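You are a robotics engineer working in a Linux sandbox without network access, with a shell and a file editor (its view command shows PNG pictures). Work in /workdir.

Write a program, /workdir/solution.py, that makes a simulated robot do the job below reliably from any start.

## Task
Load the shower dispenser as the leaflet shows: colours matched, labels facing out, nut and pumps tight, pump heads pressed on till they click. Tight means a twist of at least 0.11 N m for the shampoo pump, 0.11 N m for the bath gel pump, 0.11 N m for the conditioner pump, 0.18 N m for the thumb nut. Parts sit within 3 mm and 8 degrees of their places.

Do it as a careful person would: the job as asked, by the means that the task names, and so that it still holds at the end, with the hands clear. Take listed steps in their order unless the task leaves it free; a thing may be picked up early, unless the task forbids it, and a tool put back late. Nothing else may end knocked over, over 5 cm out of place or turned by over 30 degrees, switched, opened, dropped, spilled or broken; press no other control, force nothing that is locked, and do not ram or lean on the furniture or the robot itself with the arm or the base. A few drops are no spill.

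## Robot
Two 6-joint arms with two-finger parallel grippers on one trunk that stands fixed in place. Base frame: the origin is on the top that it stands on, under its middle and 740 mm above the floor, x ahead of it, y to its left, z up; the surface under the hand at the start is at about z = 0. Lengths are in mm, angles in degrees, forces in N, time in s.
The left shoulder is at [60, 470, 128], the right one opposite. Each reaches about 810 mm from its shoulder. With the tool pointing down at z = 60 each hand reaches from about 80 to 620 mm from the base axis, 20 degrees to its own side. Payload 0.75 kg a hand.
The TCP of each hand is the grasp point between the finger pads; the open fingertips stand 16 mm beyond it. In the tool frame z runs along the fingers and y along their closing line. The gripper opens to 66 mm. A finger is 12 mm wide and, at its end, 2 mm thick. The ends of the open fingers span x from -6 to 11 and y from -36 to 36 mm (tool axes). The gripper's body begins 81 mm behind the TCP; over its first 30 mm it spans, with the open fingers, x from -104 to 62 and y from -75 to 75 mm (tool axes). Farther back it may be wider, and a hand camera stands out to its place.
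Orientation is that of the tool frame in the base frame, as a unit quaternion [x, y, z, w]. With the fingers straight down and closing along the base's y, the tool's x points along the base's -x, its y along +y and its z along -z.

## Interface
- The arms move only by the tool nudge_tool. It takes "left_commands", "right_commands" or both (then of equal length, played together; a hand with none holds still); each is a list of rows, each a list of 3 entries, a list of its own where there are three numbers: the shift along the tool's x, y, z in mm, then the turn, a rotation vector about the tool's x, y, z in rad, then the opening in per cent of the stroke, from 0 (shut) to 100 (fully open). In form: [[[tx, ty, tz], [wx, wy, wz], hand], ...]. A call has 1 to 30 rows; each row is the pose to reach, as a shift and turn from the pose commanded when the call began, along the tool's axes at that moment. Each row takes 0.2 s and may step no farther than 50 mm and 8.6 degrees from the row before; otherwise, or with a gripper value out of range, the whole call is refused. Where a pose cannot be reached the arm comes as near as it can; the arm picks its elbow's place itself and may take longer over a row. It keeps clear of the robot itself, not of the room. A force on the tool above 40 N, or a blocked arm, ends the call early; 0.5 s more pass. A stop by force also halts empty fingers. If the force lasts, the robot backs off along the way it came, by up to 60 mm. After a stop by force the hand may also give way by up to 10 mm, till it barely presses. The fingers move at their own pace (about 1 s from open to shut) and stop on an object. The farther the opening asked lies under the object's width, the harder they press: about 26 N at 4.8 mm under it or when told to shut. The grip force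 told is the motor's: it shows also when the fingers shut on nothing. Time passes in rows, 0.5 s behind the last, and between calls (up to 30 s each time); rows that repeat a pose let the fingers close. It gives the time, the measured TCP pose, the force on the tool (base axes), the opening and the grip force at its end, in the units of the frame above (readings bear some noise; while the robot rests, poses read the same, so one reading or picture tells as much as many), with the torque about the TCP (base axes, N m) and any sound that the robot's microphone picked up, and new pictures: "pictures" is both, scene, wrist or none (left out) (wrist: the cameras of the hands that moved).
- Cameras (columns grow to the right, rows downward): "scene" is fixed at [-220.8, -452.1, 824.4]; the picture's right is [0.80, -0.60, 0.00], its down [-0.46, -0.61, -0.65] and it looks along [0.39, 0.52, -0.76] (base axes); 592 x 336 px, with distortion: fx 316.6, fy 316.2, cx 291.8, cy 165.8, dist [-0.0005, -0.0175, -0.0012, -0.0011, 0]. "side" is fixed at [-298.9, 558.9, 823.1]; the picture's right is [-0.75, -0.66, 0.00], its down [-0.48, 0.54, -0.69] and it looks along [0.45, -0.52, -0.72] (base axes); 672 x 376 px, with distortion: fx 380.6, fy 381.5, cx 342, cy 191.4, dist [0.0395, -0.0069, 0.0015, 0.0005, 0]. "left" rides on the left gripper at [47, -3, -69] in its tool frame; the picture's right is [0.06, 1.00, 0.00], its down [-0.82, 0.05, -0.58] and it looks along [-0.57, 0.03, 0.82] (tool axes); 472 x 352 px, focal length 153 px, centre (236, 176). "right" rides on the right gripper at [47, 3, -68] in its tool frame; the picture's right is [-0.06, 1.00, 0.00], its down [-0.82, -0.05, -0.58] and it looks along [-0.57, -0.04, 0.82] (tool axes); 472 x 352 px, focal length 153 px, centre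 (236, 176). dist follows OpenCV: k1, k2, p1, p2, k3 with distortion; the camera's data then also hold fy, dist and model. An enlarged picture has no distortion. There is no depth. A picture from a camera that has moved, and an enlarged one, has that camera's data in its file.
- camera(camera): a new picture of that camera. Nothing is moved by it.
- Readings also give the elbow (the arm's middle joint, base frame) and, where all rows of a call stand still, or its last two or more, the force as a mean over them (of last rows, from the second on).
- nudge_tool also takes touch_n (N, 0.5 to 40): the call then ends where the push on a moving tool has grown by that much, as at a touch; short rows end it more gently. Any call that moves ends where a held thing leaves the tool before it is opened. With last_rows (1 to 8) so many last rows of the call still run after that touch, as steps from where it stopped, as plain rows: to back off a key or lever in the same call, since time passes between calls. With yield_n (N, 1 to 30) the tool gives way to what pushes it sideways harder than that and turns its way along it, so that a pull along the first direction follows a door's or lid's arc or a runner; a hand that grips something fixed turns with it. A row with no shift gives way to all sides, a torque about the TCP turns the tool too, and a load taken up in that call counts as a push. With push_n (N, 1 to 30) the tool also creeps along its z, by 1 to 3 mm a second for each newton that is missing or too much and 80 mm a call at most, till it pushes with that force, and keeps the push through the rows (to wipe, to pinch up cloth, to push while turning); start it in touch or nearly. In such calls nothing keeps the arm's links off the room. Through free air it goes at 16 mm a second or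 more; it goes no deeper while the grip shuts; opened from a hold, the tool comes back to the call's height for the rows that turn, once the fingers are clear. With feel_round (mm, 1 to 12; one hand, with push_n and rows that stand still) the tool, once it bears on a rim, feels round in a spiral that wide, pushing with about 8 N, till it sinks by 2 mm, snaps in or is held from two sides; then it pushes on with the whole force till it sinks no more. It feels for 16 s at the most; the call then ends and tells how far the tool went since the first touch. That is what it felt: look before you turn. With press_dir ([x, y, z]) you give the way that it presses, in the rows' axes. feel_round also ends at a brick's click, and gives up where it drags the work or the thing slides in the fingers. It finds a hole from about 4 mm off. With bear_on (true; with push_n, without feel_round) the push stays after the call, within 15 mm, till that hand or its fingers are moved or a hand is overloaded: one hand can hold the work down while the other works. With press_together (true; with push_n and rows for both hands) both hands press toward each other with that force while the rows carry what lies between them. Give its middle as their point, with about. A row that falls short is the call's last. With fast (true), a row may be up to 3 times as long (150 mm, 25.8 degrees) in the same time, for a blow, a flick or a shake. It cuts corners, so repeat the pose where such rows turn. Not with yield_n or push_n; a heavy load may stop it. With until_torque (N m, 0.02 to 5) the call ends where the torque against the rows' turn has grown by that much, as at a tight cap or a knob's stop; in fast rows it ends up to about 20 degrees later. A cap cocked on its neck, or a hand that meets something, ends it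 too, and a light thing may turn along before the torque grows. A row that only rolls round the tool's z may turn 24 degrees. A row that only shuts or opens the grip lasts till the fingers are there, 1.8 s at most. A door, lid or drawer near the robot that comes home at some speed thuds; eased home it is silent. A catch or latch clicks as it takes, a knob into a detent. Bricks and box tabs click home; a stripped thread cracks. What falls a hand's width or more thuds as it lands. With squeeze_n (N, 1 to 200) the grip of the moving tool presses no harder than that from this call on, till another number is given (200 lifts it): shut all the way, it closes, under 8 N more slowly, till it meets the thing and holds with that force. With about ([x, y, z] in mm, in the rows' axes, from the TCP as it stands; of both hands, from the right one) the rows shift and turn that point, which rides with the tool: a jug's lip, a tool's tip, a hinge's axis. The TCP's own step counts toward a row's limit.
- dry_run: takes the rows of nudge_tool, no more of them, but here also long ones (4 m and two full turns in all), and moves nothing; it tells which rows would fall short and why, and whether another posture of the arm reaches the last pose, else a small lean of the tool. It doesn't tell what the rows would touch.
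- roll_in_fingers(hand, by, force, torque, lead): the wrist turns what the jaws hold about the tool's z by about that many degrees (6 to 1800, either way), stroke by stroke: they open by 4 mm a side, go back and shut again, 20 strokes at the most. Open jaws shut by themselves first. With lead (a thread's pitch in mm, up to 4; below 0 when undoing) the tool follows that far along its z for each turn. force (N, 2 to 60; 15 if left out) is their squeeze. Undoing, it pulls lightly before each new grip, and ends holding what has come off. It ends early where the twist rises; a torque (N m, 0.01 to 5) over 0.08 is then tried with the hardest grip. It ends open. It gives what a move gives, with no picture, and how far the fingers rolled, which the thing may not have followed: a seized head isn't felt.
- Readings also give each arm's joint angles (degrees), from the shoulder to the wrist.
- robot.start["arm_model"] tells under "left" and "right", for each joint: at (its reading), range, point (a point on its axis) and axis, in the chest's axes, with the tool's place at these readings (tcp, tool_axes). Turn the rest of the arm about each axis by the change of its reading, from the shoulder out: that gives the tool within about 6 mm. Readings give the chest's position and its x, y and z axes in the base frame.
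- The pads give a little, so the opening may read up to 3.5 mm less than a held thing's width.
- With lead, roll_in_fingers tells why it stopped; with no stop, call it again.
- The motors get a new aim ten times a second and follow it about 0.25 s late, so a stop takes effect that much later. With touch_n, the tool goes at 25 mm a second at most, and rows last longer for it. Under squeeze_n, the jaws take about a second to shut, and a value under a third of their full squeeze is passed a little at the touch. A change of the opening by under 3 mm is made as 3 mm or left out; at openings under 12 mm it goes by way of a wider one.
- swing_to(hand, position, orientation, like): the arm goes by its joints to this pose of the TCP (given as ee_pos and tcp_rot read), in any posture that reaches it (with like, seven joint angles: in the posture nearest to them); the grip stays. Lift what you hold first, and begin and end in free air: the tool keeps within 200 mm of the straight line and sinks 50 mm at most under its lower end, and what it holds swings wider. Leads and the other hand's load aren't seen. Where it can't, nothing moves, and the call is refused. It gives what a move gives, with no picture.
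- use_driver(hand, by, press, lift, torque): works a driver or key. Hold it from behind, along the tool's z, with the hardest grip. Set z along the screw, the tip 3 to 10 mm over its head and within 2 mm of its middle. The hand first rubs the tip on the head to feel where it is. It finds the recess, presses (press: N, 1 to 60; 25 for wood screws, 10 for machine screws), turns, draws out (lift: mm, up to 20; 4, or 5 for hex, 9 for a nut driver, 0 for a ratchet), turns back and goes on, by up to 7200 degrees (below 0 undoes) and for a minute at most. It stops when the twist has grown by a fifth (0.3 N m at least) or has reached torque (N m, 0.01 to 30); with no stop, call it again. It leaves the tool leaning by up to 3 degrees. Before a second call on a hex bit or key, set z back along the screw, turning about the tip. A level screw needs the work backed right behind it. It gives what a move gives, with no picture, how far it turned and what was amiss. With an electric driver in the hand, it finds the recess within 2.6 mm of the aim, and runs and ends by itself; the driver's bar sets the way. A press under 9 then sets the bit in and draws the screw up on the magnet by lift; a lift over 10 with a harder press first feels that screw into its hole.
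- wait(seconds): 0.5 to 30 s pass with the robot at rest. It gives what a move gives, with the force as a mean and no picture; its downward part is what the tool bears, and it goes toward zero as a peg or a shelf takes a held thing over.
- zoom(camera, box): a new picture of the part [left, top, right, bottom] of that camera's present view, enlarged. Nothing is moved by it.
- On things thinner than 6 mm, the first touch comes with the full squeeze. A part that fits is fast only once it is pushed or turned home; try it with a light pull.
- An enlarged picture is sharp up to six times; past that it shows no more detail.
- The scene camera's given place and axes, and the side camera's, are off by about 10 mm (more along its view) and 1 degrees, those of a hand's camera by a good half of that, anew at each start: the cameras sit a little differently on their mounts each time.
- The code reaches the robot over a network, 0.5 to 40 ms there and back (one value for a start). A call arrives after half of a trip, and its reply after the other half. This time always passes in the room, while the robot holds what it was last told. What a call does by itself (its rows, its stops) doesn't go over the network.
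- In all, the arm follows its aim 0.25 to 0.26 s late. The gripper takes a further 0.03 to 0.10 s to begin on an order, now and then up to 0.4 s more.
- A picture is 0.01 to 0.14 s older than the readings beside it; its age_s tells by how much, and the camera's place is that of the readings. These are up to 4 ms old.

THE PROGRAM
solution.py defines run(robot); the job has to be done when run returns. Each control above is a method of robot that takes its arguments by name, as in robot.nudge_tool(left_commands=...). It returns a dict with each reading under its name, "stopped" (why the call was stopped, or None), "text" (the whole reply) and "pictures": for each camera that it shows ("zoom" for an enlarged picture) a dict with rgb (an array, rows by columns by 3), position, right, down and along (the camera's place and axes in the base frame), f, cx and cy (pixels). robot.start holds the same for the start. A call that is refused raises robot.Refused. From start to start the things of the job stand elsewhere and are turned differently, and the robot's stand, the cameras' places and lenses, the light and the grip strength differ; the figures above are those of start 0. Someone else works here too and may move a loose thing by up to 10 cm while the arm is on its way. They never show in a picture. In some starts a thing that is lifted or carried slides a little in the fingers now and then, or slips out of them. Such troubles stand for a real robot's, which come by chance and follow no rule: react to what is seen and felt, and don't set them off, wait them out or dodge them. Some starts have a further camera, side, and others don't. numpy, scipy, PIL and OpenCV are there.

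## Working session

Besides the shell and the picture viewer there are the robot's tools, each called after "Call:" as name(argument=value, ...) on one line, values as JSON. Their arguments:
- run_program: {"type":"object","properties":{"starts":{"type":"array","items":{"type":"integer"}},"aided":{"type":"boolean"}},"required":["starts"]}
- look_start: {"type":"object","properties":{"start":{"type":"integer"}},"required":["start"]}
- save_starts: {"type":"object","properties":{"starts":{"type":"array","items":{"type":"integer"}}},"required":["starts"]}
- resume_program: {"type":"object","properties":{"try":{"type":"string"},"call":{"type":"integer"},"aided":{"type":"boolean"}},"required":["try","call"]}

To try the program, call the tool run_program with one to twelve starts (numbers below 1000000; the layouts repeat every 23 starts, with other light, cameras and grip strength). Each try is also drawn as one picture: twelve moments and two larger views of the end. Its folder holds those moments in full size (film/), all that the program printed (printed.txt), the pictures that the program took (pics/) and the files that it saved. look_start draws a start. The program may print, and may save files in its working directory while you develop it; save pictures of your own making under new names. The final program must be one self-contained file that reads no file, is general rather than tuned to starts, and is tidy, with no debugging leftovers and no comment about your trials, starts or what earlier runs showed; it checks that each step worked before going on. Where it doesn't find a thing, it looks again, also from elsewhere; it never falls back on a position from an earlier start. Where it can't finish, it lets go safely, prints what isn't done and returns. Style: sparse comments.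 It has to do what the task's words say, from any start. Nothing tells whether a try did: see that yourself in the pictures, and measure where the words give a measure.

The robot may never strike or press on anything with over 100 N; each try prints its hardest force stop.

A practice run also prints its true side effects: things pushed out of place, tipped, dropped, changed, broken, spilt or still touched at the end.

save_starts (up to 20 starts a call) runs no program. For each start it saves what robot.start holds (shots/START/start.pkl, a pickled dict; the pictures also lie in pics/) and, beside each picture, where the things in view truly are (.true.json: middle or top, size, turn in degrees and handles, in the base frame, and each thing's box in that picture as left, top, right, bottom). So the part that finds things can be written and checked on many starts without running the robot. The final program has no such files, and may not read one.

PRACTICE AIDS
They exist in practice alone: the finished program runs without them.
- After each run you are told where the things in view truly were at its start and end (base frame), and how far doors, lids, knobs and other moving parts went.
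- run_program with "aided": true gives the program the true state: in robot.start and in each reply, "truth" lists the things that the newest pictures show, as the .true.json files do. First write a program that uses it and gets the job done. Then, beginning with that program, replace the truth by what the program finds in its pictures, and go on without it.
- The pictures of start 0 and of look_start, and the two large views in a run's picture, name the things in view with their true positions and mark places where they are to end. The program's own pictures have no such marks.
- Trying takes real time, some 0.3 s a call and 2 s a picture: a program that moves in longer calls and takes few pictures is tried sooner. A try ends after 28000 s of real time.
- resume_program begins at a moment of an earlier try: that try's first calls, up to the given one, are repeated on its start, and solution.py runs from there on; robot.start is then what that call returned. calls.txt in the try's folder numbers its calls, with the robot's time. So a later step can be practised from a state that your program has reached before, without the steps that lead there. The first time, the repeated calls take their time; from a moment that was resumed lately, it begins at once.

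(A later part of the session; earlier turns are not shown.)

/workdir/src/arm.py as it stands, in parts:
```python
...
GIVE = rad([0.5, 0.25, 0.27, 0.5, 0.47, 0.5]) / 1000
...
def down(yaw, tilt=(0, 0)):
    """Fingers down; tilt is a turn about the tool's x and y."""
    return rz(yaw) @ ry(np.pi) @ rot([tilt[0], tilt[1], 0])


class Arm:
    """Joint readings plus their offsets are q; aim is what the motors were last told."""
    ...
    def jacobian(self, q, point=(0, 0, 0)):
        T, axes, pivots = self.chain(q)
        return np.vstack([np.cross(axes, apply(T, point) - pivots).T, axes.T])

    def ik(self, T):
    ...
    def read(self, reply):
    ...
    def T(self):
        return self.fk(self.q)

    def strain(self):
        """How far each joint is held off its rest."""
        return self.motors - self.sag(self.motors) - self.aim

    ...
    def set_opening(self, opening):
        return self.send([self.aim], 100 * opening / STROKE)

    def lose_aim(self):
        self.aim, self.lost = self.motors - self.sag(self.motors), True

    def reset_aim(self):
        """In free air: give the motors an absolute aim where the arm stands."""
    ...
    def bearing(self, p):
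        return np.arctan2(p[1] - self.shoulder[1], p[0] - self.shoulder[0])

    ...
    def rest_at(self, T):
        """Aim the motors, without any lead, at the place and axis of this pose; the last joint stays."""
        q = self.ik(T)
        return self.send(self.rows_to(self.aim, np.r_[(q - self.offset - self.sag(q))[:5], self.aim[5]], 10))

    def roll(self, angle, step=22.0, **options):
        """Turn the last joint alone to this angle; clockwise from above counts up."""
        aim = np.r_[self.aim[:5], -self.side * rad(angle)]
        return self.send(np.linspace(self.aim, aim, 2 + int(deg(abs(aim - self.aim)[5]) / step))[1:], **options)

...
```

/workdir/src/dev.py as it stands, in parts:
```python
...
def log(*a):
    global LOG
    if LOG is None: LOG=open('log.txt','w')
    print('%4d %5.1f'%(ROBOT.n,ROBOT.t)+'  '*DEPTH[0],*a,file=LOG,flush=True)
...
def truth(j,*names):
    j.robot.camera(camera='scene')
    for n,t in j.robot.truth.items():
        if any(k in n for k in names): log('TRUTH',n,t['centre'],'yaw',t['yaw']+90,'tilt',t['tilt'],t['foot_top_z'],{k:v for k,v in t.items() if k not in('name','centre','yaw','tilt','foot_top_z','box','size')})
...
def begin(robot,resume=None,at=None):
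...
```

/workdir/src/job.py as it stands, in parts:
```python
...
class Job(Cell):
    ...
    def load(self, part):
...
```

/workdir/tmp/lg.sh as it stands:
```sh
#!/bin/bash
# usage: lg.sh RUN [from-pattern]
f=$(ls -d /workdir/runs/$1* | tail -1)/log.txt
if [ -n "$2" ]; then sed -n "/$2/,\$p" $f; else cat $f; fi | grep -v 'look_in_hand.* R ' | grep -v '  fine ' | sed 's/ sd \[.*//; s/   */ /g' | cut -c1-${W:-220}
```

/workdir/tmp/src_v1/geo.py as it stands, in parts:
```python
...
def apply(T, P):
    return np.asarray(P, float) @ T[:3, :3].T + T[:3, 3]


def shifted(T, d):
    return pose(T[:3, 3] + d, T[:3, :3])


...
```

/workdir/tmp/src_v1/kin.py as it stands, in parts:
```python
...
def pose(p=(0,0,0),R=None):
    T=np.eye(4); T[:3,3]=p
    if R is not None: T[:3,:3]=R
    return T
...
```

```bash
cd /workdir; cat > tmp/strain.py <<'E'
import sys,pickle; sys.path[:0]=['src']
from arm import *
np.set_printoptions(suppress=True,linewidth=220,precision=2)
run,side,a,b=sys.argv[1],sys.argv[2],int(sys.argv[3]),int(sys.argv[4]); step=int(sys.argv[5]) if len(sys.argv)>5 else 1
arm=Arm(SimpleNamespace(start=pickle.load(open('shots/0/start.pkl','rb'))),side); T=None; out=[]
for n,f,k,r in pickle.load(open(f'runs/{run}/calls.pkl','rb')):
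    if f=='swing_to' and k['hand']==side: T=pose(k['position'],Rotation.from_quat(k['orientation']).as_matrix())
    elif side+'_commands' in k and T is not None: row=k[side+'_commands'][-1]; T=T@pose(row[0],rot(row[1]))
    else: continue
    arm.read(r); arm.aim=arm.ik(T)
    if a<=n<=b: out.append((n,f[:5],deg(arm.strain()),deg(arm.motors),r[side+'_ft_force'],r['stopped']))
for o in out[::step]: print(*o)
E
python tmp/strain.py 022_start22 right 0 730 7; python - <<'E'
import pickle
for n,f,k,r in pickle.load(open('/workdir/runs/022_start22/calls.pkl','rb')):
    if n==675: print(r['text'])
E
```

```text
4 swing [ 0.01 -0.   -0.04 -0.03  0.02  0.  ] [ 50.73  10.7   68.32   0.07 101.79  50.4 ] [-0.5, -1.6, -2.5] None
46 nudge [-0.18 -0.47  0.16 -0.1  -0.07  0.25] [ 58.64   3.87  67.53  -0.94 106.66 -70.36] [-6.3, -9.4, -8.6] None
259 nudge [-0.25 -0.71 -0.28 -0.11  0.15  0.13] [ 85.71   1.27 129.03 -27.94  41.43 -96.15] [0.4, 1.5, 4.1] None
272 nudge [-0.26 -0.53 -0.24  0.18  0.1   0.11] [64.74 35.3  55.08 19.33 97.13 65.93] [-0.5, -0.8, 1.8] None
285 nudge [ 0.04 -0.03  0.   -0.11 -0.01  0.2 ] [64.87 35.12 57.39 19.07 94.48 65.14] [0.9, 2.0, 0.0] None
300 nudge [-0.07 -0.45  0.37  0.03  0.01 -0.11] [73.31 28.44 62.38 -1.1  87.31  0.01] [-3.8, -13.0, -5.0] None
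307 nudge [ 0.03  0.37 -0.41  0.07  0.2  -0.11] [73.31 28.04 65.83 -1.02 83.94  0.03] [3.5, 12.6, 3.4] None
314 nudge [ 0.07 -0.33  0.2  -0.   -0.04 -0.48] [ 73.36  28.15  65.55  -1.03  84.35 149.52] [-1.8, -7.1, 0.1] None
321 nudge [ 0.09 -0.31  0.11  0.04 -0.12 -0.6 ] [ 73.38  28.18  65.61  -0.98  84.12 149.4 ] [-1.1, -3.5, 0.7] None
328 nudge [ 0.04 -0.32  0.11  0.1  -0.12 -0.68] [ 73.34  28.18  65.74  -0.93  83.97 149.32] [-0.8, -4.2, -0.2] None
335 nudge [ 0.1  -0.29  0.22  0.04 -0.26 -0.59] [ 73.39  28.22  65.99  -0.98  83.69 149.41] [-1.1, -2.6, 0.2] None
342 nudge [ 0.07 -0.28  0.19  0.03 -0.22 -0.32] [ 73.36  28.25  66.1   -1.    83.57 149.68] [-2.4, -8.2, 0.3] None
349 nudge [ 0.03 -0.25  0.1   0.12 -0.01 -0.43] [ 73.33  28.29  66.15  -0.91  83.63 149.57] [0.6, 2.5, 3.1] None
356 nudge [ 0.08 -0.27  0.12  0.09 -0.21 -0.72] [ 73.37  28.28  66.28  -0.93  83.31 149.28] [0.5, 3.2, 0.8] None
363 nudge [   0.08   -0.3    -0.17   -0.04    0.29 -218.97] [ 73.38  28.3   66.39  -1.06  83.36 -68.97] [-0.4, 2.5, 1.9] None
370 nudge [   0.03   -0.31   -0.05    0.06   -0.04 -298.79] [  73.32   28.29   66.51   -0.97   83.02 -148.79] [3.7, 9.7, 2.9] None
377 nudge [   0.03   -0.31   -0.05   -0.24    0.04 -299.06] [  73.32   28.29   66.52   -1.26   83.11 -149.06] [-0.4, -2.6, -1.6] None
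384 nudge [ 0.14 -0.19 -0.05 -0.17  0.28 -2.67] [73.43 28.37 66.11 -1.19 83.79  6.33] [2.2, 4.2, 6.0] None
399 nudge [-0.34 -0.49 -0.44  0.26  0.17 -0.64] [ 43.68 -42.05 143.76  -2.42  56.6    4.61] [-0.3, -0.8, 3.5] None
411 nudge [-0.08  0.42 -0.43 -0.05  0.06 -0.12] [81.27 25.86 49.31 -3.19 84.21  5.89] [1.9, 15.3, 6.9] None
427 nudge [-0.08 -0.36 -0.05  0.06 -0.11 -0.06] [81.4  23.44 73.38 -3.77 61.77  7.04] [-0.7, -0.7, 1.0] None
443 nudge [-0.06  0.86 -0.03  0.08  0.24 -0.31] [81.52 21.73 77.18 -4.58 56.71  7.34] [0.5, 3.7, -3.5] None
459 nudge [ 0.1  -0.71 -0.83  0.08  0.16 -0.32] [81.46 21.18 78.7  -4.4  54.19  6.71] [-0.6, 7.2, 11.2] None
475 nudge [0.07 0.25 0.03 0.26 0.44 0.05] [81.7  18.16 84.48 -5.8  46.8   7.74] [-0.9, -2.7, -2.1] None
485 nudge [ 0.35  0.09 -0.59 -0.31  0.44  0.27] [ 46.5  -49.62 128.42  -5.27  70.03   6.02] [2.4, 3.7, 5.7] None
493 nudge [ 0.6  -0.39 -0.21 -0.24 -0.57  0.82] [ 47.79 -53.08 153.31  -7.99  43.68  10.42] [4.3, 3.4, 1.7] None
503 nudge [-0.19 -0.86 -0.22 -0.14  0.36  0.19] [ 41.15 -43.2  140.03   0.61  61.54  -3.97] [-0.4, 0.1, 4.3] None
512 nudge [ 0.09 -0.58  0.99 -0.02 -0.48  0.04] [ 41.94 -42.1  123.51  -0.14  76.99  -2.69] [-2.5, -2.5, -6.9] None
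532 nudge [ 0.04 -0.98 -0.23  0.04  0.04  0.03] [81.19 23.17 73.57 -3.57 61.38  6.92] [-0.1, 2.3, 3.7] None
545 nudge [-0.01 -0.18 -1.3   0.    0.69  0.24] [81.29 23.53 73.8  -3.84 60.68  7.16] [1.5, 8.9, 9.6] None
627 nudge [-0.37 -0.07  0.13 -0.08  0.21 -0.14] [60.32  0.04 83.75 -0.99 94.65 -0.25] [-3.8, -7.8, -4.9] None
639 nudge [-0.2  -0.09 -0.24 -0.32 -0.12 -0.07] [ 59.67  -6.43 115.83  -0.49  69.17  -5.46] [-1.3, -1.1, 1.0] None
647 nudge [-0.44 -1.94  3.45  0.   -1.81 -0.26] [ 78.67  31.01  36.2   -0.76 111.     3.53] [-2.9, -16.9, -9.6] None
660 nudge [-0.16  1.2  -0.2  -0.21 -0.15 -0.23] [78.89 25.29 63.06 -0.4  89.58  2.95] [2.6, 15.7, 2.0] None
676 nudge [-0.15 -0.   -0.03 -0.2  -0.09 -0.28] [78.99 25.5  68.98 -0.96 83.09  3.83] [0.5, 5.2, 2.9] None
691 nudge [-0.55 -0.04 -0.09 -0.05 -0.11 -0.37] [78.85 25.29 67.79 -0.81 85.27 -0.08] [-0.8, -5.8, -1.5] None
698 nudge [-0.29 -0.34  0.18 -0.23 -0.01 -0.4 ] [78.57 26.2  68.99  0.09 84.   -0.59] [-3.6, -13.9, -4.2] None
705 nudge [-0.14  0.66 -0.19  0.1  -0.24 -0.1 ] [  79.1    26.18   69.29   -0.88   82.98 -150.1 ] [1.4, 13.2, 2.3] None
712 nudge [-0.08  0.21  0.12  0.   -0.55 -0.19] [  79.16   25.78   70.01   -0.98   82.22 -150.19] [1.2, 9.9, 3.3] None
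719 nudge [-0.    0.1   0.25 -0.09 -0.49 -0.09] [  79.24   25.72   70.54   -1.07   81.84 -150.09] [-1.0, -1.3, 0.2] None
726 nudge [-0.04  0.06  0.23  0.   -0.59 -0.1 ] [  79.19   25.74   70.91   -0.98   81.29 -150.1 ] [1.4, 7.1, 2.9] None
time_s: 594.5
left_ee_pos: [283.9, 440.7, 319.8]
left_tcp_rot: [-0.016, 0.999, -0.049, 0.004]
left_ft_force: [1.6, -0.3, -0.1]
left_torque: [0.03, -0.06, 0.08]
left_opening: 65.9
left_gripper_force: 0.0
left_joint angles: [2.5, -23.2, 0.0, 95.5, 5.8, 106.9, 6.1]
left_elbow: [-3.1, 473.0, 426.9]
right_ee_pos: [154.9, 10.8, 150.1]
right_tcp_rot: [-0.611, 0.791, 0.008, 0.02]
right_ft_force: [0.7, 7.9, 7.1]
right_torque: [-0.32, 0.18, -0.02]
right_opening: 29.8
right_gripper_force: 27.0
right_joint angles: [79.2, 25.5, 0.0, 69.0, -0.8, 83.2, 3.8]
right_elbow: [94.0, -290.1, 372.9]
right joints allow a turn about the tool's z of: [170.0, -170.0]
chest position: [0.2, -0.0, 128.0]
chest axes: [[1.0, 0.0, 0.0], [0.0, 1.0, 0.0], [0.0, 0.0, 1.0]]
```

```bash
cd /workdir; cat > tmp/strain2.py <<'E'
import sys,pickle; sys.path[:0]=['src']
from arm import *
np.set_printoptions(suppress=True,linewidth=220,precision=2)
run,side=sys.argv[1],sys.argv[2]
arm=Arm(SimpleNamespace(start=pickle.load(open('shots/0/start.pkl','rb'))),side); T=None; acc=[]; last=None
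def flush():
    global acc
    if acc: print('   ',acc[0][0],'-',acc[-1][0],len(acc),np.mean([a[1] for a in acc],0)[:5])
    acc=[]
for n,f,k,r in pickle.load(open(f'runs/{run}/calls.pkl','rb')):
    if f=='swing_to' and k['hand']==side: T=pose(k['position'],Rotation.from_quat(k['orientation']).as_matrix()); flush(); print(n,'swing')
    elif side+'_commands' in k and T is not None:
        row=k[side+'_commands'][-1]; T0=T; T=T@pose(row[0],rot(row[1]))
        if norm(row[0])>60:
            Q=np.array([deg(arm.ik(T0@pose(w[0],rot(w[1])))) for w in k[side+'_commands']])
            if len(acc)>3: flush()
            print(n,'long',len(Q),'q3min %.0f q5 %.0f..%.0f'%(Q[:,2].min(),Q[:,4].min(),Q[:,4].max()),Q[-1].round())
    else: continue
    if r['stopped']: T=None; continue
    if n>int(sys.argv[4]): break
    if n<int(sys.argv[3]): continue
    arm.read(r); arm.aim=arm.ik(T)
    tau=arm.jacobian(arm.motors).T@np.r_[r[side+'_ft_force'],np.array(r[side+'_torque'])*1000]
    acc.append((n,deg(arm.strain()-GIVE*tau)))
flush()
E
python tmp/strain2.py 022_start22 right 392 730 | awk '$1>=392 || $1=="" {print}'
```

```text
392 long 11 q3min 61 q5 81..94 [ 43. -20. 103.  -1.  94.  -0.]
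395 long 3 q3min 115 q5 64..83 [ 43. -44. 137.  -2.  64.   2.]
    392 - 402 6 [-0.11  0.07  0.01 -0.02  0.6 ]
403 long 9 q3min 122 q5 56..78 [ 44. -42. 122.  -2.  78.   4.]
405 long 13 q3min 45 q5 73..86 [81. 26. 45. -3. 86.  6.]
    403 - 414 8 [-0.15  0.53 -0.15  0.01  0.77]
418 long 7 q3min 53 q5 67..81 [81. 22. 68. -4. 67.  7.]
    418 - 484 31 [-0.03  0.06  0.26  0.04  0.13]
485 long 17 q3min 53 q5 61..78 [ 46. -50. 128.  -5.  69.   6.]
489 long 10 q3min 134 q5 44..63 [ 47. -53. 153.  -7.  44.   9.]
    485 - 497 12 [ 0.14 -0.23  0.26 -0.1   0.12]
498 long 5 q3min 101 q5 58..95 [ 43. -19. 101.  -1.  95.   0.]
501 long 3 q3min 115 q5 64..83 [ 42. -44. 137.   0.  64.  -3.]
    498 - 511 9 [-0.21 -0.35  0.15  0.03  0.13]
512 long 8 q3min 122 q5 58..77 [ 42. -42. 122.  -0.  77.  -3.]
514 long 13 q3min 45 q5 73..86 [81. 26. 45. -3. 86.  6.]
    512 - 519 4 [ 0.06 -0.3   1.04 -0.02 -0.16]
523 long 7 q3min 54 q5 67..80 [81. 22. 69. -4. 67.  7.]
    523 - 549 15 [-0.03 -0.1   0.17  0.01  0.22]
552 long 6 q3min 44 q5 69..87 [ 94.  31.  44. -27.  87.  59.]
555 long 19 q3min 52 q5 81..106 [  5. -23.  94.  -1. 106.   5.]
627 long 9 q3min 83 q5 94..103 [61. -1. 83. -1. 94. -0.]
630 long 3 q3min 93 q5 77..89 [ 60. -10. 110.  -1.  77.  -5.]
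    552 - 644 15 [-0.27  0.35  0.09 -0.11 -0.05]
645 long 8 q3min 95 q5 72..91 [ 60. -11.  95.  -0.  91.  -5.]
647 long 7 q3min 32 q5 93..113 [ 79.  32.  32.  -1. 113.   4.]
    645 - 654 6 [-0.32 -0.37  1.53 -0.02 -0.92]
658 long 7 q3min 44 q5 90..105 [79. 24. 63. -1. 90.  4.]
    658 - 677 11 [-0.31  0.53  0.6  -0.08  0.45]
680 long 11 q3min 56 q5 84..97 [ 94.  23.  56. -31.  97.  87.]
683 long 12 q3min 57 q5 83..92 [79. 25. 62. -1. 92. -0.]
    680 - 727 42 [-0.34  0.09  0.25 -0.08 -0.33]
730 swing
    730 - 730 1 [-0.02  0.12  0.08 -0.09  0.09]
```

```bash
cd /workdir; python - <<'E'
import pickle
for n,f,k,r in pickle.load(open('/workdir/runs/022_start22/calls.pkl','rb')):
    if n in(552,555,627): print([l for l in r['text'].split('\n') if not l.startswith(('left','chest'))][-3:],r['right_ee_pos'],r['right_elbow'])
E
cat > solution.py <<'E'
import sys; sys.path.insert(0,'/workdir/src')
import dev
from dev import *
dev.SAVE=1; dev.FINELOG=False
def run(robot):
    j=begin(robot,'/workdir/runs/022_start22/ck_pump_green.pkl',723); arm=j.active=j.arms[1]; part=j.parts['pump','orange']
    def tr():
        j.robot.camera(camera='right'); t=j.robot.truth['bath gel pump']; return t['yaw']+90,t['foot_top_z'],t['centre'][:2]
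    try:
        arm.grip=58; arm.lose_aim(); arm.reset_aim()
        p=apply(j.calib.base,[0,0,119.7+19+2.2]); G0=pose(p+[-.5,.5,0],down(arm.bearing(p)))
        for d in [(0,0,0),(0,0,-3.5),(0,0,3),(4,0,0),(-4,0,0),(0,5,0),(0,-5,0),(0,0,-8),(0,0,0)]:
            arm.set_opening(39); arm.reset_aim(); arm.rest_at(G0); arm.roll(-60); a=arm.T[:3,3]; arm.set_opening(0); b=arm.T[:3,3]
            y=tr(); arm.rest_at(shifted(G0,d)); log('== cond',d,'open',a-p,'shut',b-p,'pushed',arm.T[:3,3]-p,y,arm.opening)
            out=[]
            for k in range(1,11):
                arm.roll(-60+12*k,4); out.append('%.1f'%deg(-arm.strain()[5]))
                if -deg(arm.strain()[5])>1.5: break
            log('   strain',*out,tr(),'at',arm.T[:3,3]-p,arm.opening)
            arm.rest_at(G0); arm.roll(-60,12); log('   back',tr())
    except Exception: log(traceback.format_exc())
    pickle.dump(j.robot.calls,open('calls.pkl','wb'))
E
```

```text
['right_joint angles: [94.0, 30.7, 0.0, 46.4, -26.9, 85.7, 59.1]', 'right_elbow: [45.9, -266.0, 354.8]', "right joints allow a turn about the tool's z of: [110.0, -230.0]"] [111.5, 86.0, 252.2] [45.9, -266.0, 354.8]
['right_joint angles: [5.3, -21.9, 0.0, 94.4, -0.7, 105.1, 4.6]', 'right_elbow: [3.9, -475.2, 428.8]', "right joints allow a turn about the tool's z of: [170.0, -180.0]"] [297.2, -450.4, 319.2] [3.9, -475.2, 428.8]
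['right_joint angles: [60.3, 0.0, 0.0, 83.8, -1.0, 94.7, -0.3]', 'right_elbow: [90.2, -417.8, 428.0]', "right joints allow a turn about the tool's z of: [170.0, -170.0]"] [242.9, -155.9, 260.7] [90.2, -417.8, 428.0]
```

Call:
resume_program(try="runs/022_start22", call=723, aided=true)

```text
start 22: the program ran to its end; ended at 738 s after 118 calls; force stops 0; side effects: hk pump b is still touched; picture: runs/024_start22/film.png
truly, at the start (base frame, mm): square shampoo bottle middle [149.0, 283.0, 63.0], turned -77.0 degrees; square bath gel bottle middle [201.0, 202.0, 63.0], turned -103.0 degrees; square conditioner bottle middle [252.0, 396.0, 63.0], turned -86.0 degrees; locking yoke middle [17.0, 247.0, 19.0], turned -71.0 degrees; thumb nut middle [159.0, -148.0, 8.0], turned -103.0 degrees; shampoo pump middle [220.0, -332.0, 79.0], turned -90.0 degrees; bath gel pump middle [220.0, -208.0, 79.0], turned -90.0 degrees; conditioner pump middle [220.0, -270.0, 79.0], turned -90.0 degrees; shampoo pump head middle [66.0, -126.0, 11.0], turned -54.0 degrees; bath gel pump head middle [86.0, -352.0, 11.0], turned -84.0 degrees; conditioner pump head middle [66.0, -220.0, 11.0], turned -68.0 degrees; leaflet middle [443.0, 12.0, 133.0], turned -109.0 degrees
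truly, at the end (base frame, mm): square shampoo bottle middle [160.0, 60.0, 71.0], turned -91.0 degrees; square bath gel bottle middle [160.0, 0.0, 71.0], turned -88.0 degrees; square conditioner bottle middle [160.0, -60.0, 71.0], turned -90.0 degrees; locking yoke middle [182.0, 1.0, 116.0], turned -90.0 degrees; thumb nut middle [212.0, 0.0, 126.0], turned 28.0 degrees; shampoo pump middle [160.0, 60.0, 85.0], turned -131.0 degrees; bath gel pump middle [160.0, 0.0, 87.0], turned 106.0 degrees; conditioner pump middle [220.0, -270.0, 79.0], turned -90.0 degrees; shampoo pump head middle [66.0, -126.0, 11.0], turned -54.0 degrees; bath gel pump head middle [86.0, -352.0, 11.0], turned -84.0 degrees; conditioner pump head middle [66.0, -220.0, 11.0], turned -68.0 degrees; leaflet middle [443.0, 12.0, 133.0], turned -109.0 degrees
```

```bash
cd /workdir; W=200 tmp/lg.sh 024 | grep -v set_open
```

```text
 730 654.5 == cond (0, 0, 0) open [ 0.53 0.48 -1.91] shut [ 0.33 0.49 -1.91] pushed [ 0.34 0.5 -1.93] (195.0, [18.0, 156.0], [160.0, 1.0]) 29.6
 732 655.6 strain 2.4 (187.0, [18.0, 156.0], [160.0, 0.0]) at [ 0.45 -0.32 -1.99] 29.8
 735 657.1 back (195.0, [18.0, 156.0], [160.0, 0.0])
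 741 661.2 == cond (0, 0, -3.5) open [ 0.52 -0.25 -1.5 ] shut [ 0.34 -0.05 -1.42] pushed [ 0.34 0.18 -1.49] (195.0, [18.0, 156.0], [160.0, 0.0]) 29.6
 752 674.2 strain 0.6 0.3 0.4 0.3 0.3 0.4 0.4 0.6 0.1 0.3 (75.0, [17.0, 155.0], [160.0, 1.0]) at [-3.04 0.78 -2.21] 29.6
 755 677.6 back (184.0, [18.0, 156.0], [160.0, 0.0])
 761 681.7 == cond (0, 0, 3) open [ 0.63 0.04 -0.89] shut [ 0.41 0.14 -0.79] pushed [ 0.31 0.02 -0.8 ] (184.0, [18.0, 156.0], [160.0, 0.0]) 29.1
 763 682.8 strain 2.8 (179.0, [18.0, 156.0], [160.0, 0.0]) at [ 0.52 -1.01 -0.86] 29.3
 766 684.3 back (188.0, [18.0, 156.0], [160.0, 0.0])
 772 688.3 == cond (4, 0, 0) open [ 0.71 -0.36 -0.22] shut [ 0.43 0.15 -0.21] pushed [ 0.53 0.17 -0.23] (188.0, [18.0, 156.0], [160.0, 0.0]) 29.1
 774 689.5 strain 2.8 (182.0, [18.0, 156.0], [160.0, 0.0]) at [ 1.2 -0.75 -0.19] 29.3
 777 690.9 back (188.0, [18.0, 156.0], [161.0, 1.0])
 783 695.0 == cond (-4, 0, 0) open [ 1.3 0.06 -1.42] shut [ 1.03 0.29 -1.24] pushed [ 0.85 0.37 -1.24] (188.0, [18.0, 156.0], [161.0, 1.0]) 29.1
 785 696.1 strain 2.7 (184.0, [18.0, 156.0], [160.0, 0.0]) at [ 1.23 -1.03 -1.21] 29.3
 788 697.6 back (189.0, [18.0, 156.0], [160.0, 1.0])
 794 701.8 == cond (0, 5, 0) open [ 1.71 -0.24 -1.4 ] shut [ 1.01 -0.54 -1.3 ] pushed [ 1.12 -0.04 -1.36] (189.0, [18.0, 156.0], [160.0, 0.0]) 29.1
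 796 702.9 strain 2.1 (187.0, [18.0, 156.0], [160.0, 1.0]) at [ 1.53 -0.73 -1.29] 29.1
 799 704.4 back (197.0, [18.0, 156.0], [160.0, 1.0])
 805 708.5 == cond (0, -5, 0) open [ 1.32 0.06 -0.99] shut [ 1.13 0.15 -1.09] pushed [ 0.82 -1.64 -1.25] (196.0, [18.0, 156.0], [160.0, 1.0]) 29.3
 816 720.9 strain 0.3 0.3 0.5 0.7 0.4 0.4 0.4 0.5 0.5 1.1 (80.0, [17.0, 155.0], [160.0, 0.0]) at [-4.94 -1.61 -1.93] 29.1
 819 724.2 back (191.0, [18.0, 156.0], [160.0, 0.0])
 825 728.3 == cond (0, 0, -8) open [ 0.23 -0.46 0.41] shut [0.51 0.04 0.28] pushed [0.44 0.25 0.11] (190.0, [18.0, 156.0], [160.0, 0.0]) 29.3
 827 729.4 strain 2.8 (186.0, [18.0, 156.0], [160.0, 1.0]) at [ 0.6 -0.45 0.24] 29.6
 830 730.9 back (193.0, [18.0, 156.0], [160.0, 0.0])
 836 735.0 == cond (0, 0, 0) open [ 0.81 -0.95 0.58] shut [ 0.62 -0.33 0.66] pushed [ 0.62 -0.33 0.56] (193.0, [18.0, 156.0], [160.0, 0.0]) 29.4
 838 736.1 strain 2.7 (187.0, [18.0, 156.0], [160.0, 0.0]) at [ 1.11 -1.23 0.29] 29.4
 841 737.6 back (196.0, [18.0, 156.0], [160.0, 0.0])
```

```bash
cd /workdir; ls start0 start0/pics pics shots/0 shots/0/pics | head -50; python -c "
import cv2
im=cv2.imread('start0/pics/000_scene.png'); print(im.shape)"; W=200 tmp/lg.sh 016 | grep -E 'TRUTH.*pump|roll_in|note' | cut -c1-170 | head -30;  W=200 tmp/lg.sh 020 | grep -E 'note screw' | cut -c1-170 | tail -22
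```

```text
pics:

shots/0:
pics
start.pkl

shots/0/pics:
000_left.json
000_left.png
000_left.true.json
000_right.json
000_right.png
000_right.true.json
000_scene.json
000_scene.png
000_scene.true.json
000_side.json
000_side.png
000_side.true.json

start0:
pics

start0/pics:
000_left.json
000_left.png
000_right.json
000_right.png
000_scene.json
000_scene.png
000_side.json
000_side.png
(336, 592, 3)
 330 538.1 ! roll_in_fingers None ['fingers rolled: 245.0', 'strokes: 6']
 332 610.9 ! roll_in_fingers None ['fingers rolled: 314.0', 'strokes: 4']
 334 697.1 ! roll_in_fingers the twist at the wrist rose to the torque asked for ['fingers rolled: 356.0', 'strokes: 6', 'stopped: the twist at the wrist rose to the torq
 336 729.9 ! roll_in_fingers the force on the tool changed by as much as was asked; the commanded pose is now the measured one ['stopped: the force on the tool changed by
```

View /workdir/runs/024_start22/film.png

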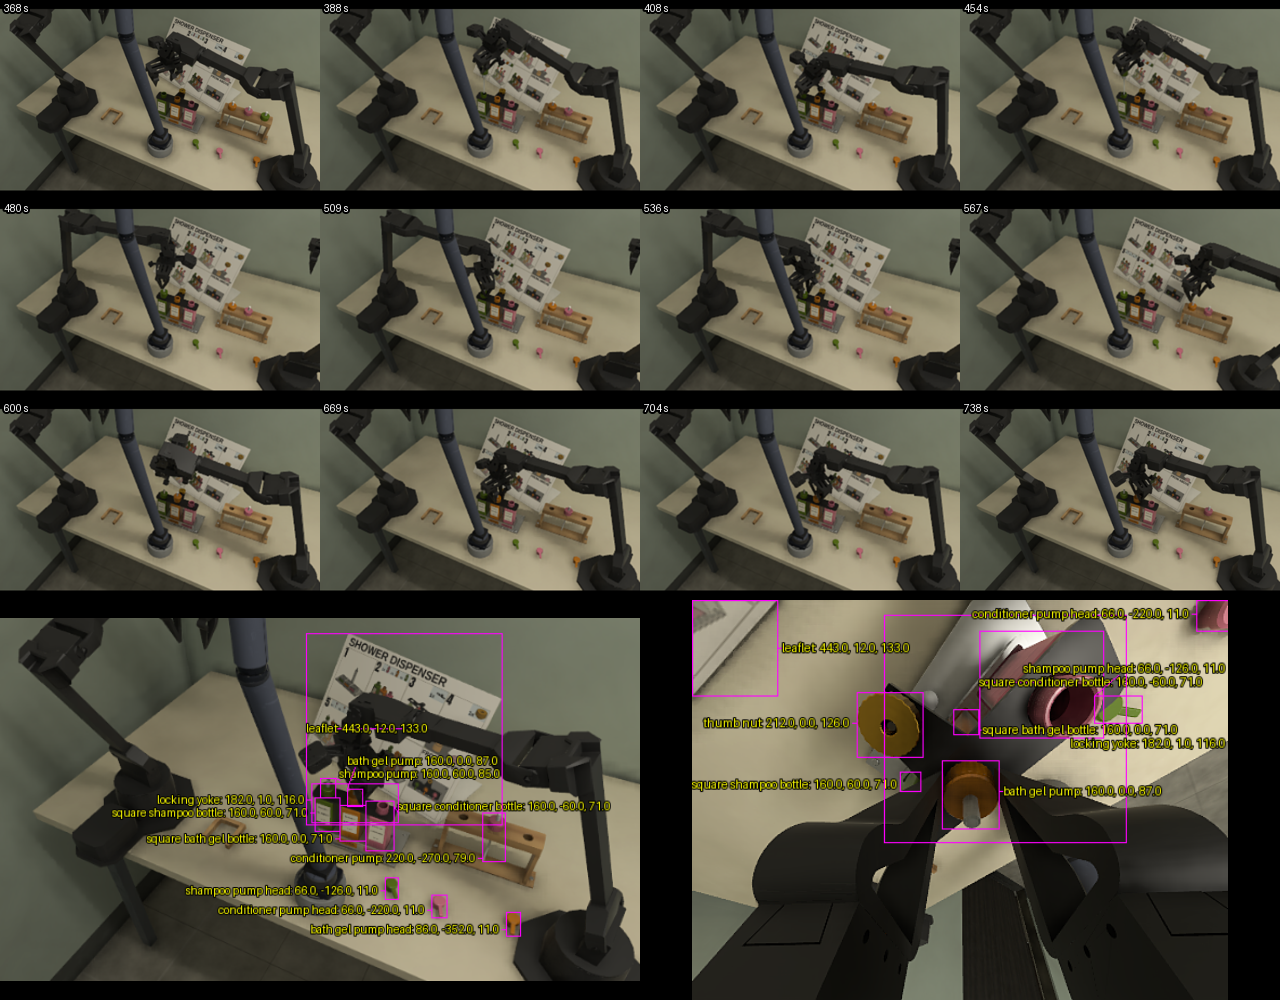

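```bash
cd /workdir; for r in 015 016 017 018 019 020; do echo == $r; grep -vE 'fit#|fine|settle|set_open| go ' runs/${r}_start4/log.txt | grep -iE 'pump|roll|stroke|twist|\[[0-9.]+, 1[56][0-9]\.0\]' | sed 's/   */ /g' | cut -c1-165 | tail -14; done
```

```text
== 015
 375 509.0 TRUTH conditioner pump [160.0, -108.0, 102.0] yaw 37.0 tilt 2 [33.0, 172.0] {}
 375 509.0 TRUTH conditioner pump head [125.0, -193.0, 11.0] yaw -28.0 tilt 0 [0.0, 21.0] {}
 375 509.0 == checkpoint pump_lined call 375
 377 510.4 TRUTH conditioner pump [160.0, -109.0, 98.0] yaw 37.0 tilt 1 [29.0, 167.0] {}
 377 510.4 TRUTH conditioner pump head [125.0, -193.0, 11.0] yaw -28.0 tilt 0 [0.0, 21.0] {}
 379 511.1 TRUTH conditioner pump [161.0, -107.0, 98.0] yaw 37.0 tilt 1 [28.0, 167.0] {}
 379 511.1 TRUTH conditioner pump head [125.0, -193.0, 11.0] yaw -28.0 tilt 0 [0.0, 21.0] {}
 381 512.0 TRUTH conditioner pump [160.0, -109.0, 95.0] yaw 37.0 tilt 0 [25.0, 164.0] {}
 381 512.0 TRUTH conditioner pump head [125.0, -193.0, 11.0] yaw -28.0 tilt 0 [0.0, 21.0] {}
 383 513.0 TRUTH conditioner pump [160.0, -109.0, 95.0] yaw 37.0 tilt 0 [25.0, 164.0] {}
 383 513.0 TRUTH conditioner pump head [125.0, -193.0, 11.0] yaw -28.0 tilt 0 [0.0, 21.0] {}
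 385 513.9 TRUTH conditioner pump [160.0, -109.0, 95.0] yaw 37.0 tilt 0 [25.0, 164.0] {}
 385 513.9 TRUTH conditioner pump head [125.0, -193.0, 11.0] yaw -28.0 tilt 0 [0.0, 21.0] {}
 385 513.9 == checkpoint pump_down call 385
== 016
 330 538.1 ! roll_in_fingers None ['fingers rolled: 245.0', 'strokes: 6']
 330 538.1 52.560588359832764 None ingers rolled: 245.0
strokes: 6 [0.11, 0.0, 0.02] [2.1 -2.3 -2.0 | 0.6 -0.2 -3.1]
 332 610.9 ! roll_in_fingers None ['fingers rolled: 314.0', 'strokes: 4']
 332 610.9 61.3412082195282 None ingers rolled: 314.0
strokes: 4 [-0.07, 0.07, -0.03] [1.7 0.2 0.8 | 0.5 -0.2 -5.7]
 334 697.1 ! roll_in_fingers the twist at the wrist rose to the torque asked for ['fingers rolled: 356.0', 'strokes: 6', 'stopped: the twist at the wrist rose to the
 334 697.1 77.17662382125854 the twist at the wrist rose to the torque asked for ingers rolled: 356.0
strokes: 6
stopped: the twist at the wrist rose to the torque asked for [0.07, 0.03, -0.06] [4.7 -9.4 -3.6 | 0.9 -1.0 -14.1]
 336 729.9 ! roll_in_fingers the force on the tool changed by as much as was asked; the commanded pose is now the measured one ['stopped: the force on the tool chang
fingers rolled: 23.0
strokes: 1 [-0.27, 0.05, -0.02] [4.7 -11.3 -12.0 | -0.8 -10.7 -172.8]
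== 017
== 018
 427 574.6 TRUTH conditioner pump [160.0, -110.0, 85.0] yaw -36.0 tilt 0 [16.0, 154.0] {}
 427 574.6 TRUTH conditioner pump head [125.0, -193.0, 11.0] yaw -28.0 tilt 0 [0.0, 21.0] {}
 433 580.8 TRUTH conditioner pump [160.0, -110.0, 85.0] yaw -37.0 tilt 0 [16.0, 154.0] {}
 433 580.8 TRUTH conditioner pump head [125.0, -193.0, 11.0] yaw -28.0 tilt 0 [0.0, 21.0] {}
 439 586.4 TRUTH conditioner pump [159.0, -110.0, 85.0] yaw -37.0 tilt 1 [16.0, 154.0] {}
 439 586.4 TRUTH conditioner pump head [125.0, -193.0, 11.0] yaw -28.0 tilt 0 [0.0, 21.0] {}
 445 591.6 TRUTH conditioner pump [159.0, -110.0, 85.0] yaw -37.0 tilt 1 [16.0, 154.0] {}
 445 591.6 TRUTH conditioner pump head [125.0, -193.0, 11.0] yaw -28.0 tilt 0 [0.0, 21.0] {}
 451 596.4 TRUTH conditioner pump [159.0, -110.0, 85.0] yaw -37.0 tilt 1 [16.0, 155.0] {}
 451 596.4 TRUTH conditioner pump head [125.0, -193.0, 11.0] yaw -28.0 tilt 0 [0.0, 21.0] {}
 457 601.8 TRUTH conditioner pump [159.0, -110.0, 85.0] yaw -38.0 tilt 1 [16.0, 155.0] {}
 457 601.8 TRUTH conditioner pump head [125.0, -193.0, 11.0] yaw -28.0 tilt 0 [0.0, 21.0] {}
 463 606.2 TRUTH conditioner pump [159.0, -110.0, 85.0] yaw -39.0 tilt 1 [16.0, 154.0] {}
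 463 606.2 TRUTH conditioner pump head [125.0, -193.0, 11.0] yaw -28.0 tilt 0 [0.0, 21.0] {}
== 019
 463 596.7 step 7 q6 5.0 tq 0.27 F [-1.2, -5.2, 0.2] op 29.7 24.6 d [-0.2 -0.2 -7.4] s [ 0.09 -0.26 0.01 -0.15 0.04 -1.99] ([16.0, 154.0], -124.0, 0)
 464 597.5 step 8 q6 6.1 tq 0.26 F [1.2, 2.8, 4.2] op 29.7 23.7 d [-0.1 -0. -7.4] s [ 0.1 -0.27 0.02 -0.18 -0.04 -1.9 ] ([16.0, 154.0], -124.0, 0)
 465 598.2 step 7 q6 6.1 tq 0.15 F [-0.3, -5.0, 1.5] op 29.7 23.9 d [-0.1 -0. -7.4] s [ 0.1 -0.27 0.02 -0.18 -0.04 -0.9 ] ([16.0, 154.0], -125.0, 0)
 466 598.9 step 5 q6 5.3 tq 0.01 F [-1.2, -5.8, -0.2] op 29.7 24.1 d [-0.1 -0. -7.4] s [ 0.1 -0.27 0.02 -0.19 -0.04 0.3 ] ([16.0, 154.0], -124.0, 0)
 467 599.6 step 3 q6 3.9 tq -0.09 F [-1.1, -5.3, 0.0] op 29.7 24.3 d [ 0.5 -0.2 -7.5] s [-0.03 -0.26 0.02 -0.13 -0.03 0.9 ] ([16.0, 154.0], -122.0, 0)
 468 600.3 step 1 q6 3.3 tq -0.31 F [-1.8, -2.1, 0.5] op 29.7 23.6 d [ 0.8 -0.2 -7.4] s [-0.17 -0.24 -0.01 0.06 -0. 2.33] ([16.0, 154.0], -122.0, 0)
 469 601.1 step -1 q6 0.5 tq -0.2 F [-0.8, -0.6, 0.8] op 29.7 23.9 d [ 1. -0.2 -7.4] s [-0.26 -0.22 -0.04 0.19 0.03 1.52] ([16.0, 154.0], -119.0, 0)
 470 601.8 step -3 q6 -1.7 tq -0.2 F [1.5, 5.2, 5.0] op 29.7 24.2 d [ 1. -0.3 -7.5] s [-0.25 -0.25 0.02 0.16 -0.05 1.33] ([16.0, 154.0], -117.0, 0)
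 471 602.7 step -5 q6 -4.2 tq -0.13 F [-1.3, -7.3, -0.1] op 29.7 23.9 d [ 0.9 -1. -7.1] s [-0.23 -0.27 -0.03 0.09 0.24 0.8 ] ([16.0, 154.0], -115.0, 0)
 472 603.4 step -7 q6 -6.4 tq -0.1 F [-0.2, -2.0, -0.1] op 29.7 24.3 d [ 0.7 -0.9 -7.1] s [-0.16 -0.26 -0.04 0.03 0.24 0.57] ([16.0, 154.0], -112.0, 0)
 473 604.1 step -9 q6 -8.3 tq -0.08 F [0.0, -0.7, 2.3] op 29.7 23.7 d [ 0.3 -0.7 -7.4] s [-0.05 -0.24 -0.02 -0.05 0.18 0.71] ([16.0, 154.0], -110.0, 0)
 474 604.9 step -11 q6 -10.3 tq -0.07 F [0.3, 2.2, 3.6] op 29.7 23.8 d [ 0.1 -0.4 -7.4] s [ 0.03 -0.26 -0. -0.14 0.07 0.71] ([16.0, 154.0], -108.0, 0)
 475 605.6 step -13 q6 -12.8 tq 0.01 F [-1.2, -5.2, 0.5] op 29.7 24.7 d [ 0. -0.3 -7.4] s [ 0.04 -0.25 -0.02 -0.12 0.08 0.2 ] ([16.0, 154.0], -106.0, 0)
 476 606.3 step -15 q6 -14.6 tq -0.01 F [-1.5, -4.4, 0.6] op 29.7 24.3 d [ 0. -0.3 -7.4] s [ 0.02 -0.22 -0.05 -0.09 0.14 0.43] ([16.0, 154.0], -104.0, 0)
== 020
 510 452.6 > check right conditioner pump T([ 0. -59.3 119.7] y0 l0) ..
 512 452.6 == checkpoint pump_pink call 512
 543 469.9 TRUTH conditioner pump [160.0, -110.0, 85.0] yaw -42.0 tilt 0 [16.0, 154.0] {}
 543 469.9 TRUTH conditioner pump head [147.0, -111.0, 169.0] yaw -1.0 tilt 2 [158.0, 181.0] {}
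 545 471.3 TRUTH conditioner pump head [147.0, -112.0, 167.0] yaw -1.0 tilt 2 [155.0, 178.0] {}
 547 472.3 TRUTH conditioner pump head [148.0, -111.0, 163.0] yaw -1.0 tilt 2 [152.0, 175.0] {}
 549 473.0 TRUTH conditioner pump head [148.0, -111.0, 163.0] yaw -1.0 tilt 2 [152.0, 175.0] {}
 551 474.0 TRUTH conditioner pump head [149.0, -110.0, 161.0] yaw -1.0 tilt 6 [147.0, 174.0] {}
 553 474.9 TRUTH conditioner pump head [149.0, -110.0, 158.0] yaw -1.0 tilt 6 [145.0, 171.0] {}
 555 475.9 TRUTH conditioner pump head [149.0, -110.0, 158.0] yaw -1.0 tilt 6 [145.0, 171.0] {}
 557 477.0 TRUTH conditioner pump head [149.0, -110.0, 157.0] yaw -1.0 tilt 6 [144.0, 170.0] {}
 559 478.1 TRUTH conditioner pump head [149.0, -110.0, 156.0] yaw -1.0 tilt 6 [143.0, 169.0] {}
 561 479.5 TRUTH conditioner pump head [149.0, -110.0, 156.0] yaw -1.0 tilt 6 [143.0, 169.0] {}
 563 481.0 TRUTH conditioner pump head [149.0, -110.0, 155.0] yaw -1.0 tilt 5 [143.0, 168.0] {}
```

```bash
cd /workdir; for r in 018 019; do echo == $r; grep -E 'TRUTH conditioner pump \[|step' runs/${r}_start4/log.txt | sed 's/   */ /g' | cut -c1-165 | head -22; done; sed -n 1,60p runs/019_start4/solution.py | cut -c1-200
```

```text
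== 018
 391 522.0 TRUTH conditioner pump [161.0, -110.0, 95.0] yaw 97.0 tilt 1 [25.0, 164.0] {}
 397 531.6 TRUTH conditioner pump [160.0, -110.0, 92.0] yaw 158.0 tilt 0 [23.0, 161.0] {}
 403 541.4 TRUTH conditioner pump [161.0, -110.0, 89.0] yaw 222.0 tilt 1 [20.0, 158.0] {}
 409 551.4 TRUTH conditioner pump [163.0, -113.0, 86.0] yaw -29.0 tilt 3 [16.0, 156.0] {}
 415 560.0 TRUTH conditioner pump [160.0, -110.0, 85.0] yaw -35.0 tilt 0 [16.0, 154.0] {}
 421 567.3 TRUTH conditioner pump [160.0, -110.0, 85.0] yaw -36.0 tilt 0 [16.0, 154.0] {}
 427 574.6 TRUTH conditioner pump [160.0, -110.0, 85.0] yaw -36.0 tilt 0 [16.0, 154.0] {}
 433 580.8 TRUTH conditioner pump [160.0, -110.0, 85.0] yaw -37.0 tilt 0 [16.0, 154.0] {}
 439 586.4 TRUTH conditioner pump [159.0, -110.0, 85.0] yaw -37.0 tilt 1 [16.0, 154.0] {}
 445 591.6 TRUTH conditioner pump [159.0, -110.0, 85.0] yaw -37.0 tilt 1 [16.0, 154.0] {}
 451 596.4 TRUTH conditioner pump [159.0, -110.0, 85.0] yaw -37.0 tilt 1 [16.0, 155.0] {}
 457 601.8 TRUTH conditioner pump [159.0, -110.0, 85.0] yaw -38.0 tilt 1 [16.0, 155.0] {}
 463 606.2 TRUTH conditioner pump [159.0, -110.0, 85.0] yaw -39.0 tilt 1 [16.0, 154.0] {}
== 019
 397 528.1 TRUTH conditioner pump [160.0, -109.0, 92.0] yaw 96.0 tilt 0 [23.0, 161.0] {}
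 409 542.9 TRUTH conditioner pump [161.0, -110.0, 90.0] yaw 157.0 tilt 1 [21.0, 159.0] {}
 421 558.7 TRUTH conditioner pump [160.0, -110.0, 88.0] yaw 218.0 tilt 0 [18.0, 157.0] {}
 429 567.0 TRUTH conditioner pump [159.0, -111.0, 87.0] yaw 220.0 tilt 1 [18.0, 156.0] {}
 438 573.4 TRUTH conditioner pump [159.0, -111.0, 87.0] yaw 222.0 tilt 1 [18.0, 157.0] {}
 451 586.8 TRUTH conditioner pump [161.0, -110.0, 86.0] yaw -31.0 tilt 1 [16.0, 155.0] {}
 457 592.4 step 1 q6 0.3 tq 0.14 F [-0.8, -4.0, 0.5] op 30.0 24.0 d [-0.3 0. -7.5] s [ 0.01 -0.27 0.03 0.04 -0.05 -0.7 ] ([16.0, 154.0], -123.0, 0)
 458 593.1 step 2 q6 0.8 tq 0.13 F [-0.6, -1.7, 0.4] op 30.0 24.1 d [-0.4 0. -7.4] s [ 0.08 -0.28 0.03 -0.06 -0.04 -1.2 ] ([16.0, 154.0], -124.0, 0)
 459 593.8 step 3 q6 1.6 tq 0.15 F [0.6, -0.8, 0.3] op 30.0 24.0 d [-0.3 -0.2 -7.4] s [ 0.11 -0.27 0.02 -0.15 0.03 -1.4 ] ([16.0, 154.0], -124.0, 0)
 460 594.6 step 4 q6 2.8 tq 0.21 F [-0.1, 1.1, 1.3] op 29.7 24.2 d [-0.3 -0.2 -7.4] s [ 0.15 -0.26 0.01 -0.24 0.05 -1.2 ] ([16.0, 154.0], -124.0, 0)
 461 595.3 step 5 q6 3.5 tq 0.28 F [0.2, 1.5, 1.8] op 29.7 23.6 d [-0.2 -0.2 -7.4] s [ 0.05 -0.27 0.01 -0.07 0.03 -1.48] ([16.0, 154.0], -124.0, 0)
 462 596.0 step 6 q6 4.8 tq 0.18 F [1.0, 0.6, 2.3] op 29.7 24.1 d [-0.2 -0.2 -7.4] s [ 0.1 -0.26 0.01 -0.16 0.04 -1.21] ([16.0, 154.0], -124.0, 0)
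 463 596.7 step 7 q6 5.0 tq 0.27 F [-1.2, -5.2, 0.2] op 29.7 24.6 d [-0.2 -0.2 -7.4] s [ 0.09 -0.26 0.01 -0.15 0.04 -1.99] ([16.0, 154.0], -124.0, 0)
 464 597.5 step 8 q6 6.1 tq 0.26 F [1.2, 2.8, 4.2] op 29.7 23.7 d [-0.1 -0. -7.4] s [ 0.1 -0.27 0.02 -0.18 -0.04 -1.9 ] ([16.0, 154.0], -124.0, 0)
 465 598.2 step 7 q6 6.1 tq 0.15 F [-0.3, -5.0, 1.5] op 29.7 23.9 d [-0.1 -0. -7.4] s [ 0.1 -0.27 0.02 -0.18 -0.04 -0.9 ] ([16.0, 154.0], -125.0, 0)
 466 598.9 step 5 q6 5.3 tq 0.01 F [-1.2, -5.8, -0.2] op 29.7 24.1 d [-0.1 -0. -7.4] s [ 0.1 -0.27 0.02 -0.19 -0.04 0.3 ] ([16.0, 154.0], -124.0, 0)
 467 599.6 step 3 q6 3.9 tq -0.09 F [-1.1, -5.3, 0.0] op 29.7 24.3 d [ 0.5 -0.2 -7.5] s [-0.03 -0.26 0.02 -0.13 -0.03 0.9 ] ([16.0, 154.0], -122.0, 0)
 468 600.3 step 1 q6 3.3 tq -0.31 F [-1.8, -2.1, 0.5] op 29.7 23.6 d [ 0.8 -0.2 -7.4] s [-0.17 -0.24 -0.01 0.06 -0. 2.33] ([16.0, 154.0], -122.0, 0)
 469 601.1 step -1 q6 0.5 tq -0.2 F [-0.8, -0.6, 0.8] op 29.7 23.9 d [ 1. -0.2 -7.4] s [-0.26 -0.22 -0.04 0.19 0.03 1.52] ([16.0, 154.0], -119.0, 0)
 470 601.8 step -3 q6 -1.7 tq -0.2 F [1.5, 5.2, 5.0] op 29.7 24.2 d [ 1. -0.3 -7.5] s [-0.25 -0.25 0.02 0.16 -0.05 1.33] ([16.0, 154.0], -117.0, 0)
 471 602.7 step -5 q6 -4.2 tq -0.13 F [-1.3, -7.3, -0.1] op 29.7 23.9 d [ 0.9 -1. -7.1] s [-0.23 -0.27 -0.03 0.09 0.24 0.8 ] ([16.0, 154.0], -115.0, 0)
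 472 603.4 step -7 q6 -6.4 tq -0.1 F [-0.2, -2.0, -0.1] op 29.7 24.3 d [ 0.7 -0.9 -7.1] s [-0.16 -0.26 -0.04 0.03 0.24 0.57] ([16.0, 154.0], -112.0, 0)
import sys; sys.path.insert(0,'/workdir/src')
import dev
from dev import *
dev.SAVE=2; dev.FINELOG=False
def roll(arm,to,step=23,**o):
    q=arm.aim.copy(); q[5]=-arm.side*rad(to); n=max(1,int(np.ceil(abs(deg(q[5]-arm.aim[5]))/step)))
    return arm.send([arm.aim+(q-arm.aim)*(k+1)/n for k in range(n)],**o)
def state(arm,T,tag):
    r=arm.reply; n=arm.name; t=[t for t in r['truth'] if t['name']=='conditioner pump']; t=t and (t[0]['foot_top_z'],t[0]['yaw'],t[0]['tilt'])
    log(tag,'q6 %.1f'%deg(arm.motors[5]),'tq',r[n+'_torque'][2],'F',r[n+'_ft_force'],'op',arm.opening,arm.squeeze,'d',(arm.T-T)[:3,3].round(1),'s',deg(arm.strain()),t)
def run(robot):
    t0=time.time(); j=begin(robot,'/workdir/runs/015_start4/ck_pump_down.pkl',385)
    try:
        arm=j.arms[1]; p=arm.held; T=arm.T
        G0=pose((T@arm.hold)[:3,3]+[0,0,19.5],down(heading(T)+np.pi)); drop=0
        def centre(drop):
            q=arm.ik(shifted(G0,-drop*UP)); aim=q-arm.offset-arm.sag(q); aim[5]=arm.aim[5]; arm.send([aim])
        for k in range(6):
            centre(drop); arm.set_opening(38); arm.reset_aim(); centre(drop)
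            roll(arm,-150); state(arm,G0,'back')
            arm.send([arm.aim],0,squeeze_n=200); centre(drop+4)
            for to in(-90,-30,30,90,150):
                ok=roll(arm,to,15,until_torque=0.12); state(arm,G0,'turn')
                if not ok: break
            truth(j,'conditioner pump')
            drop=25-j.robot.truth['conditioner pump']['foot_top_z'][0]
            if not ok and drop>8: break
        arm.set_opening(38); arm.reset_aim(); centre(drop); roll(arm,0); state(arm,G0,'back'); arm.set_opening(0); checkpoint(j,'tight')
        for a in list(range(1,9))+list(range(7,-16,-2)):
            roll(arm,a); state(arm,G0,'step %d'%a)
    except Exception: log(traceback.format_exc()); print(traceback.format_exc()[-600:])
    pickle.dump(j.robot.calls,open('calls.pkl','wb'))
    print('real',round(time.time()-t0),'in calls',round(j.robot.spent))
```

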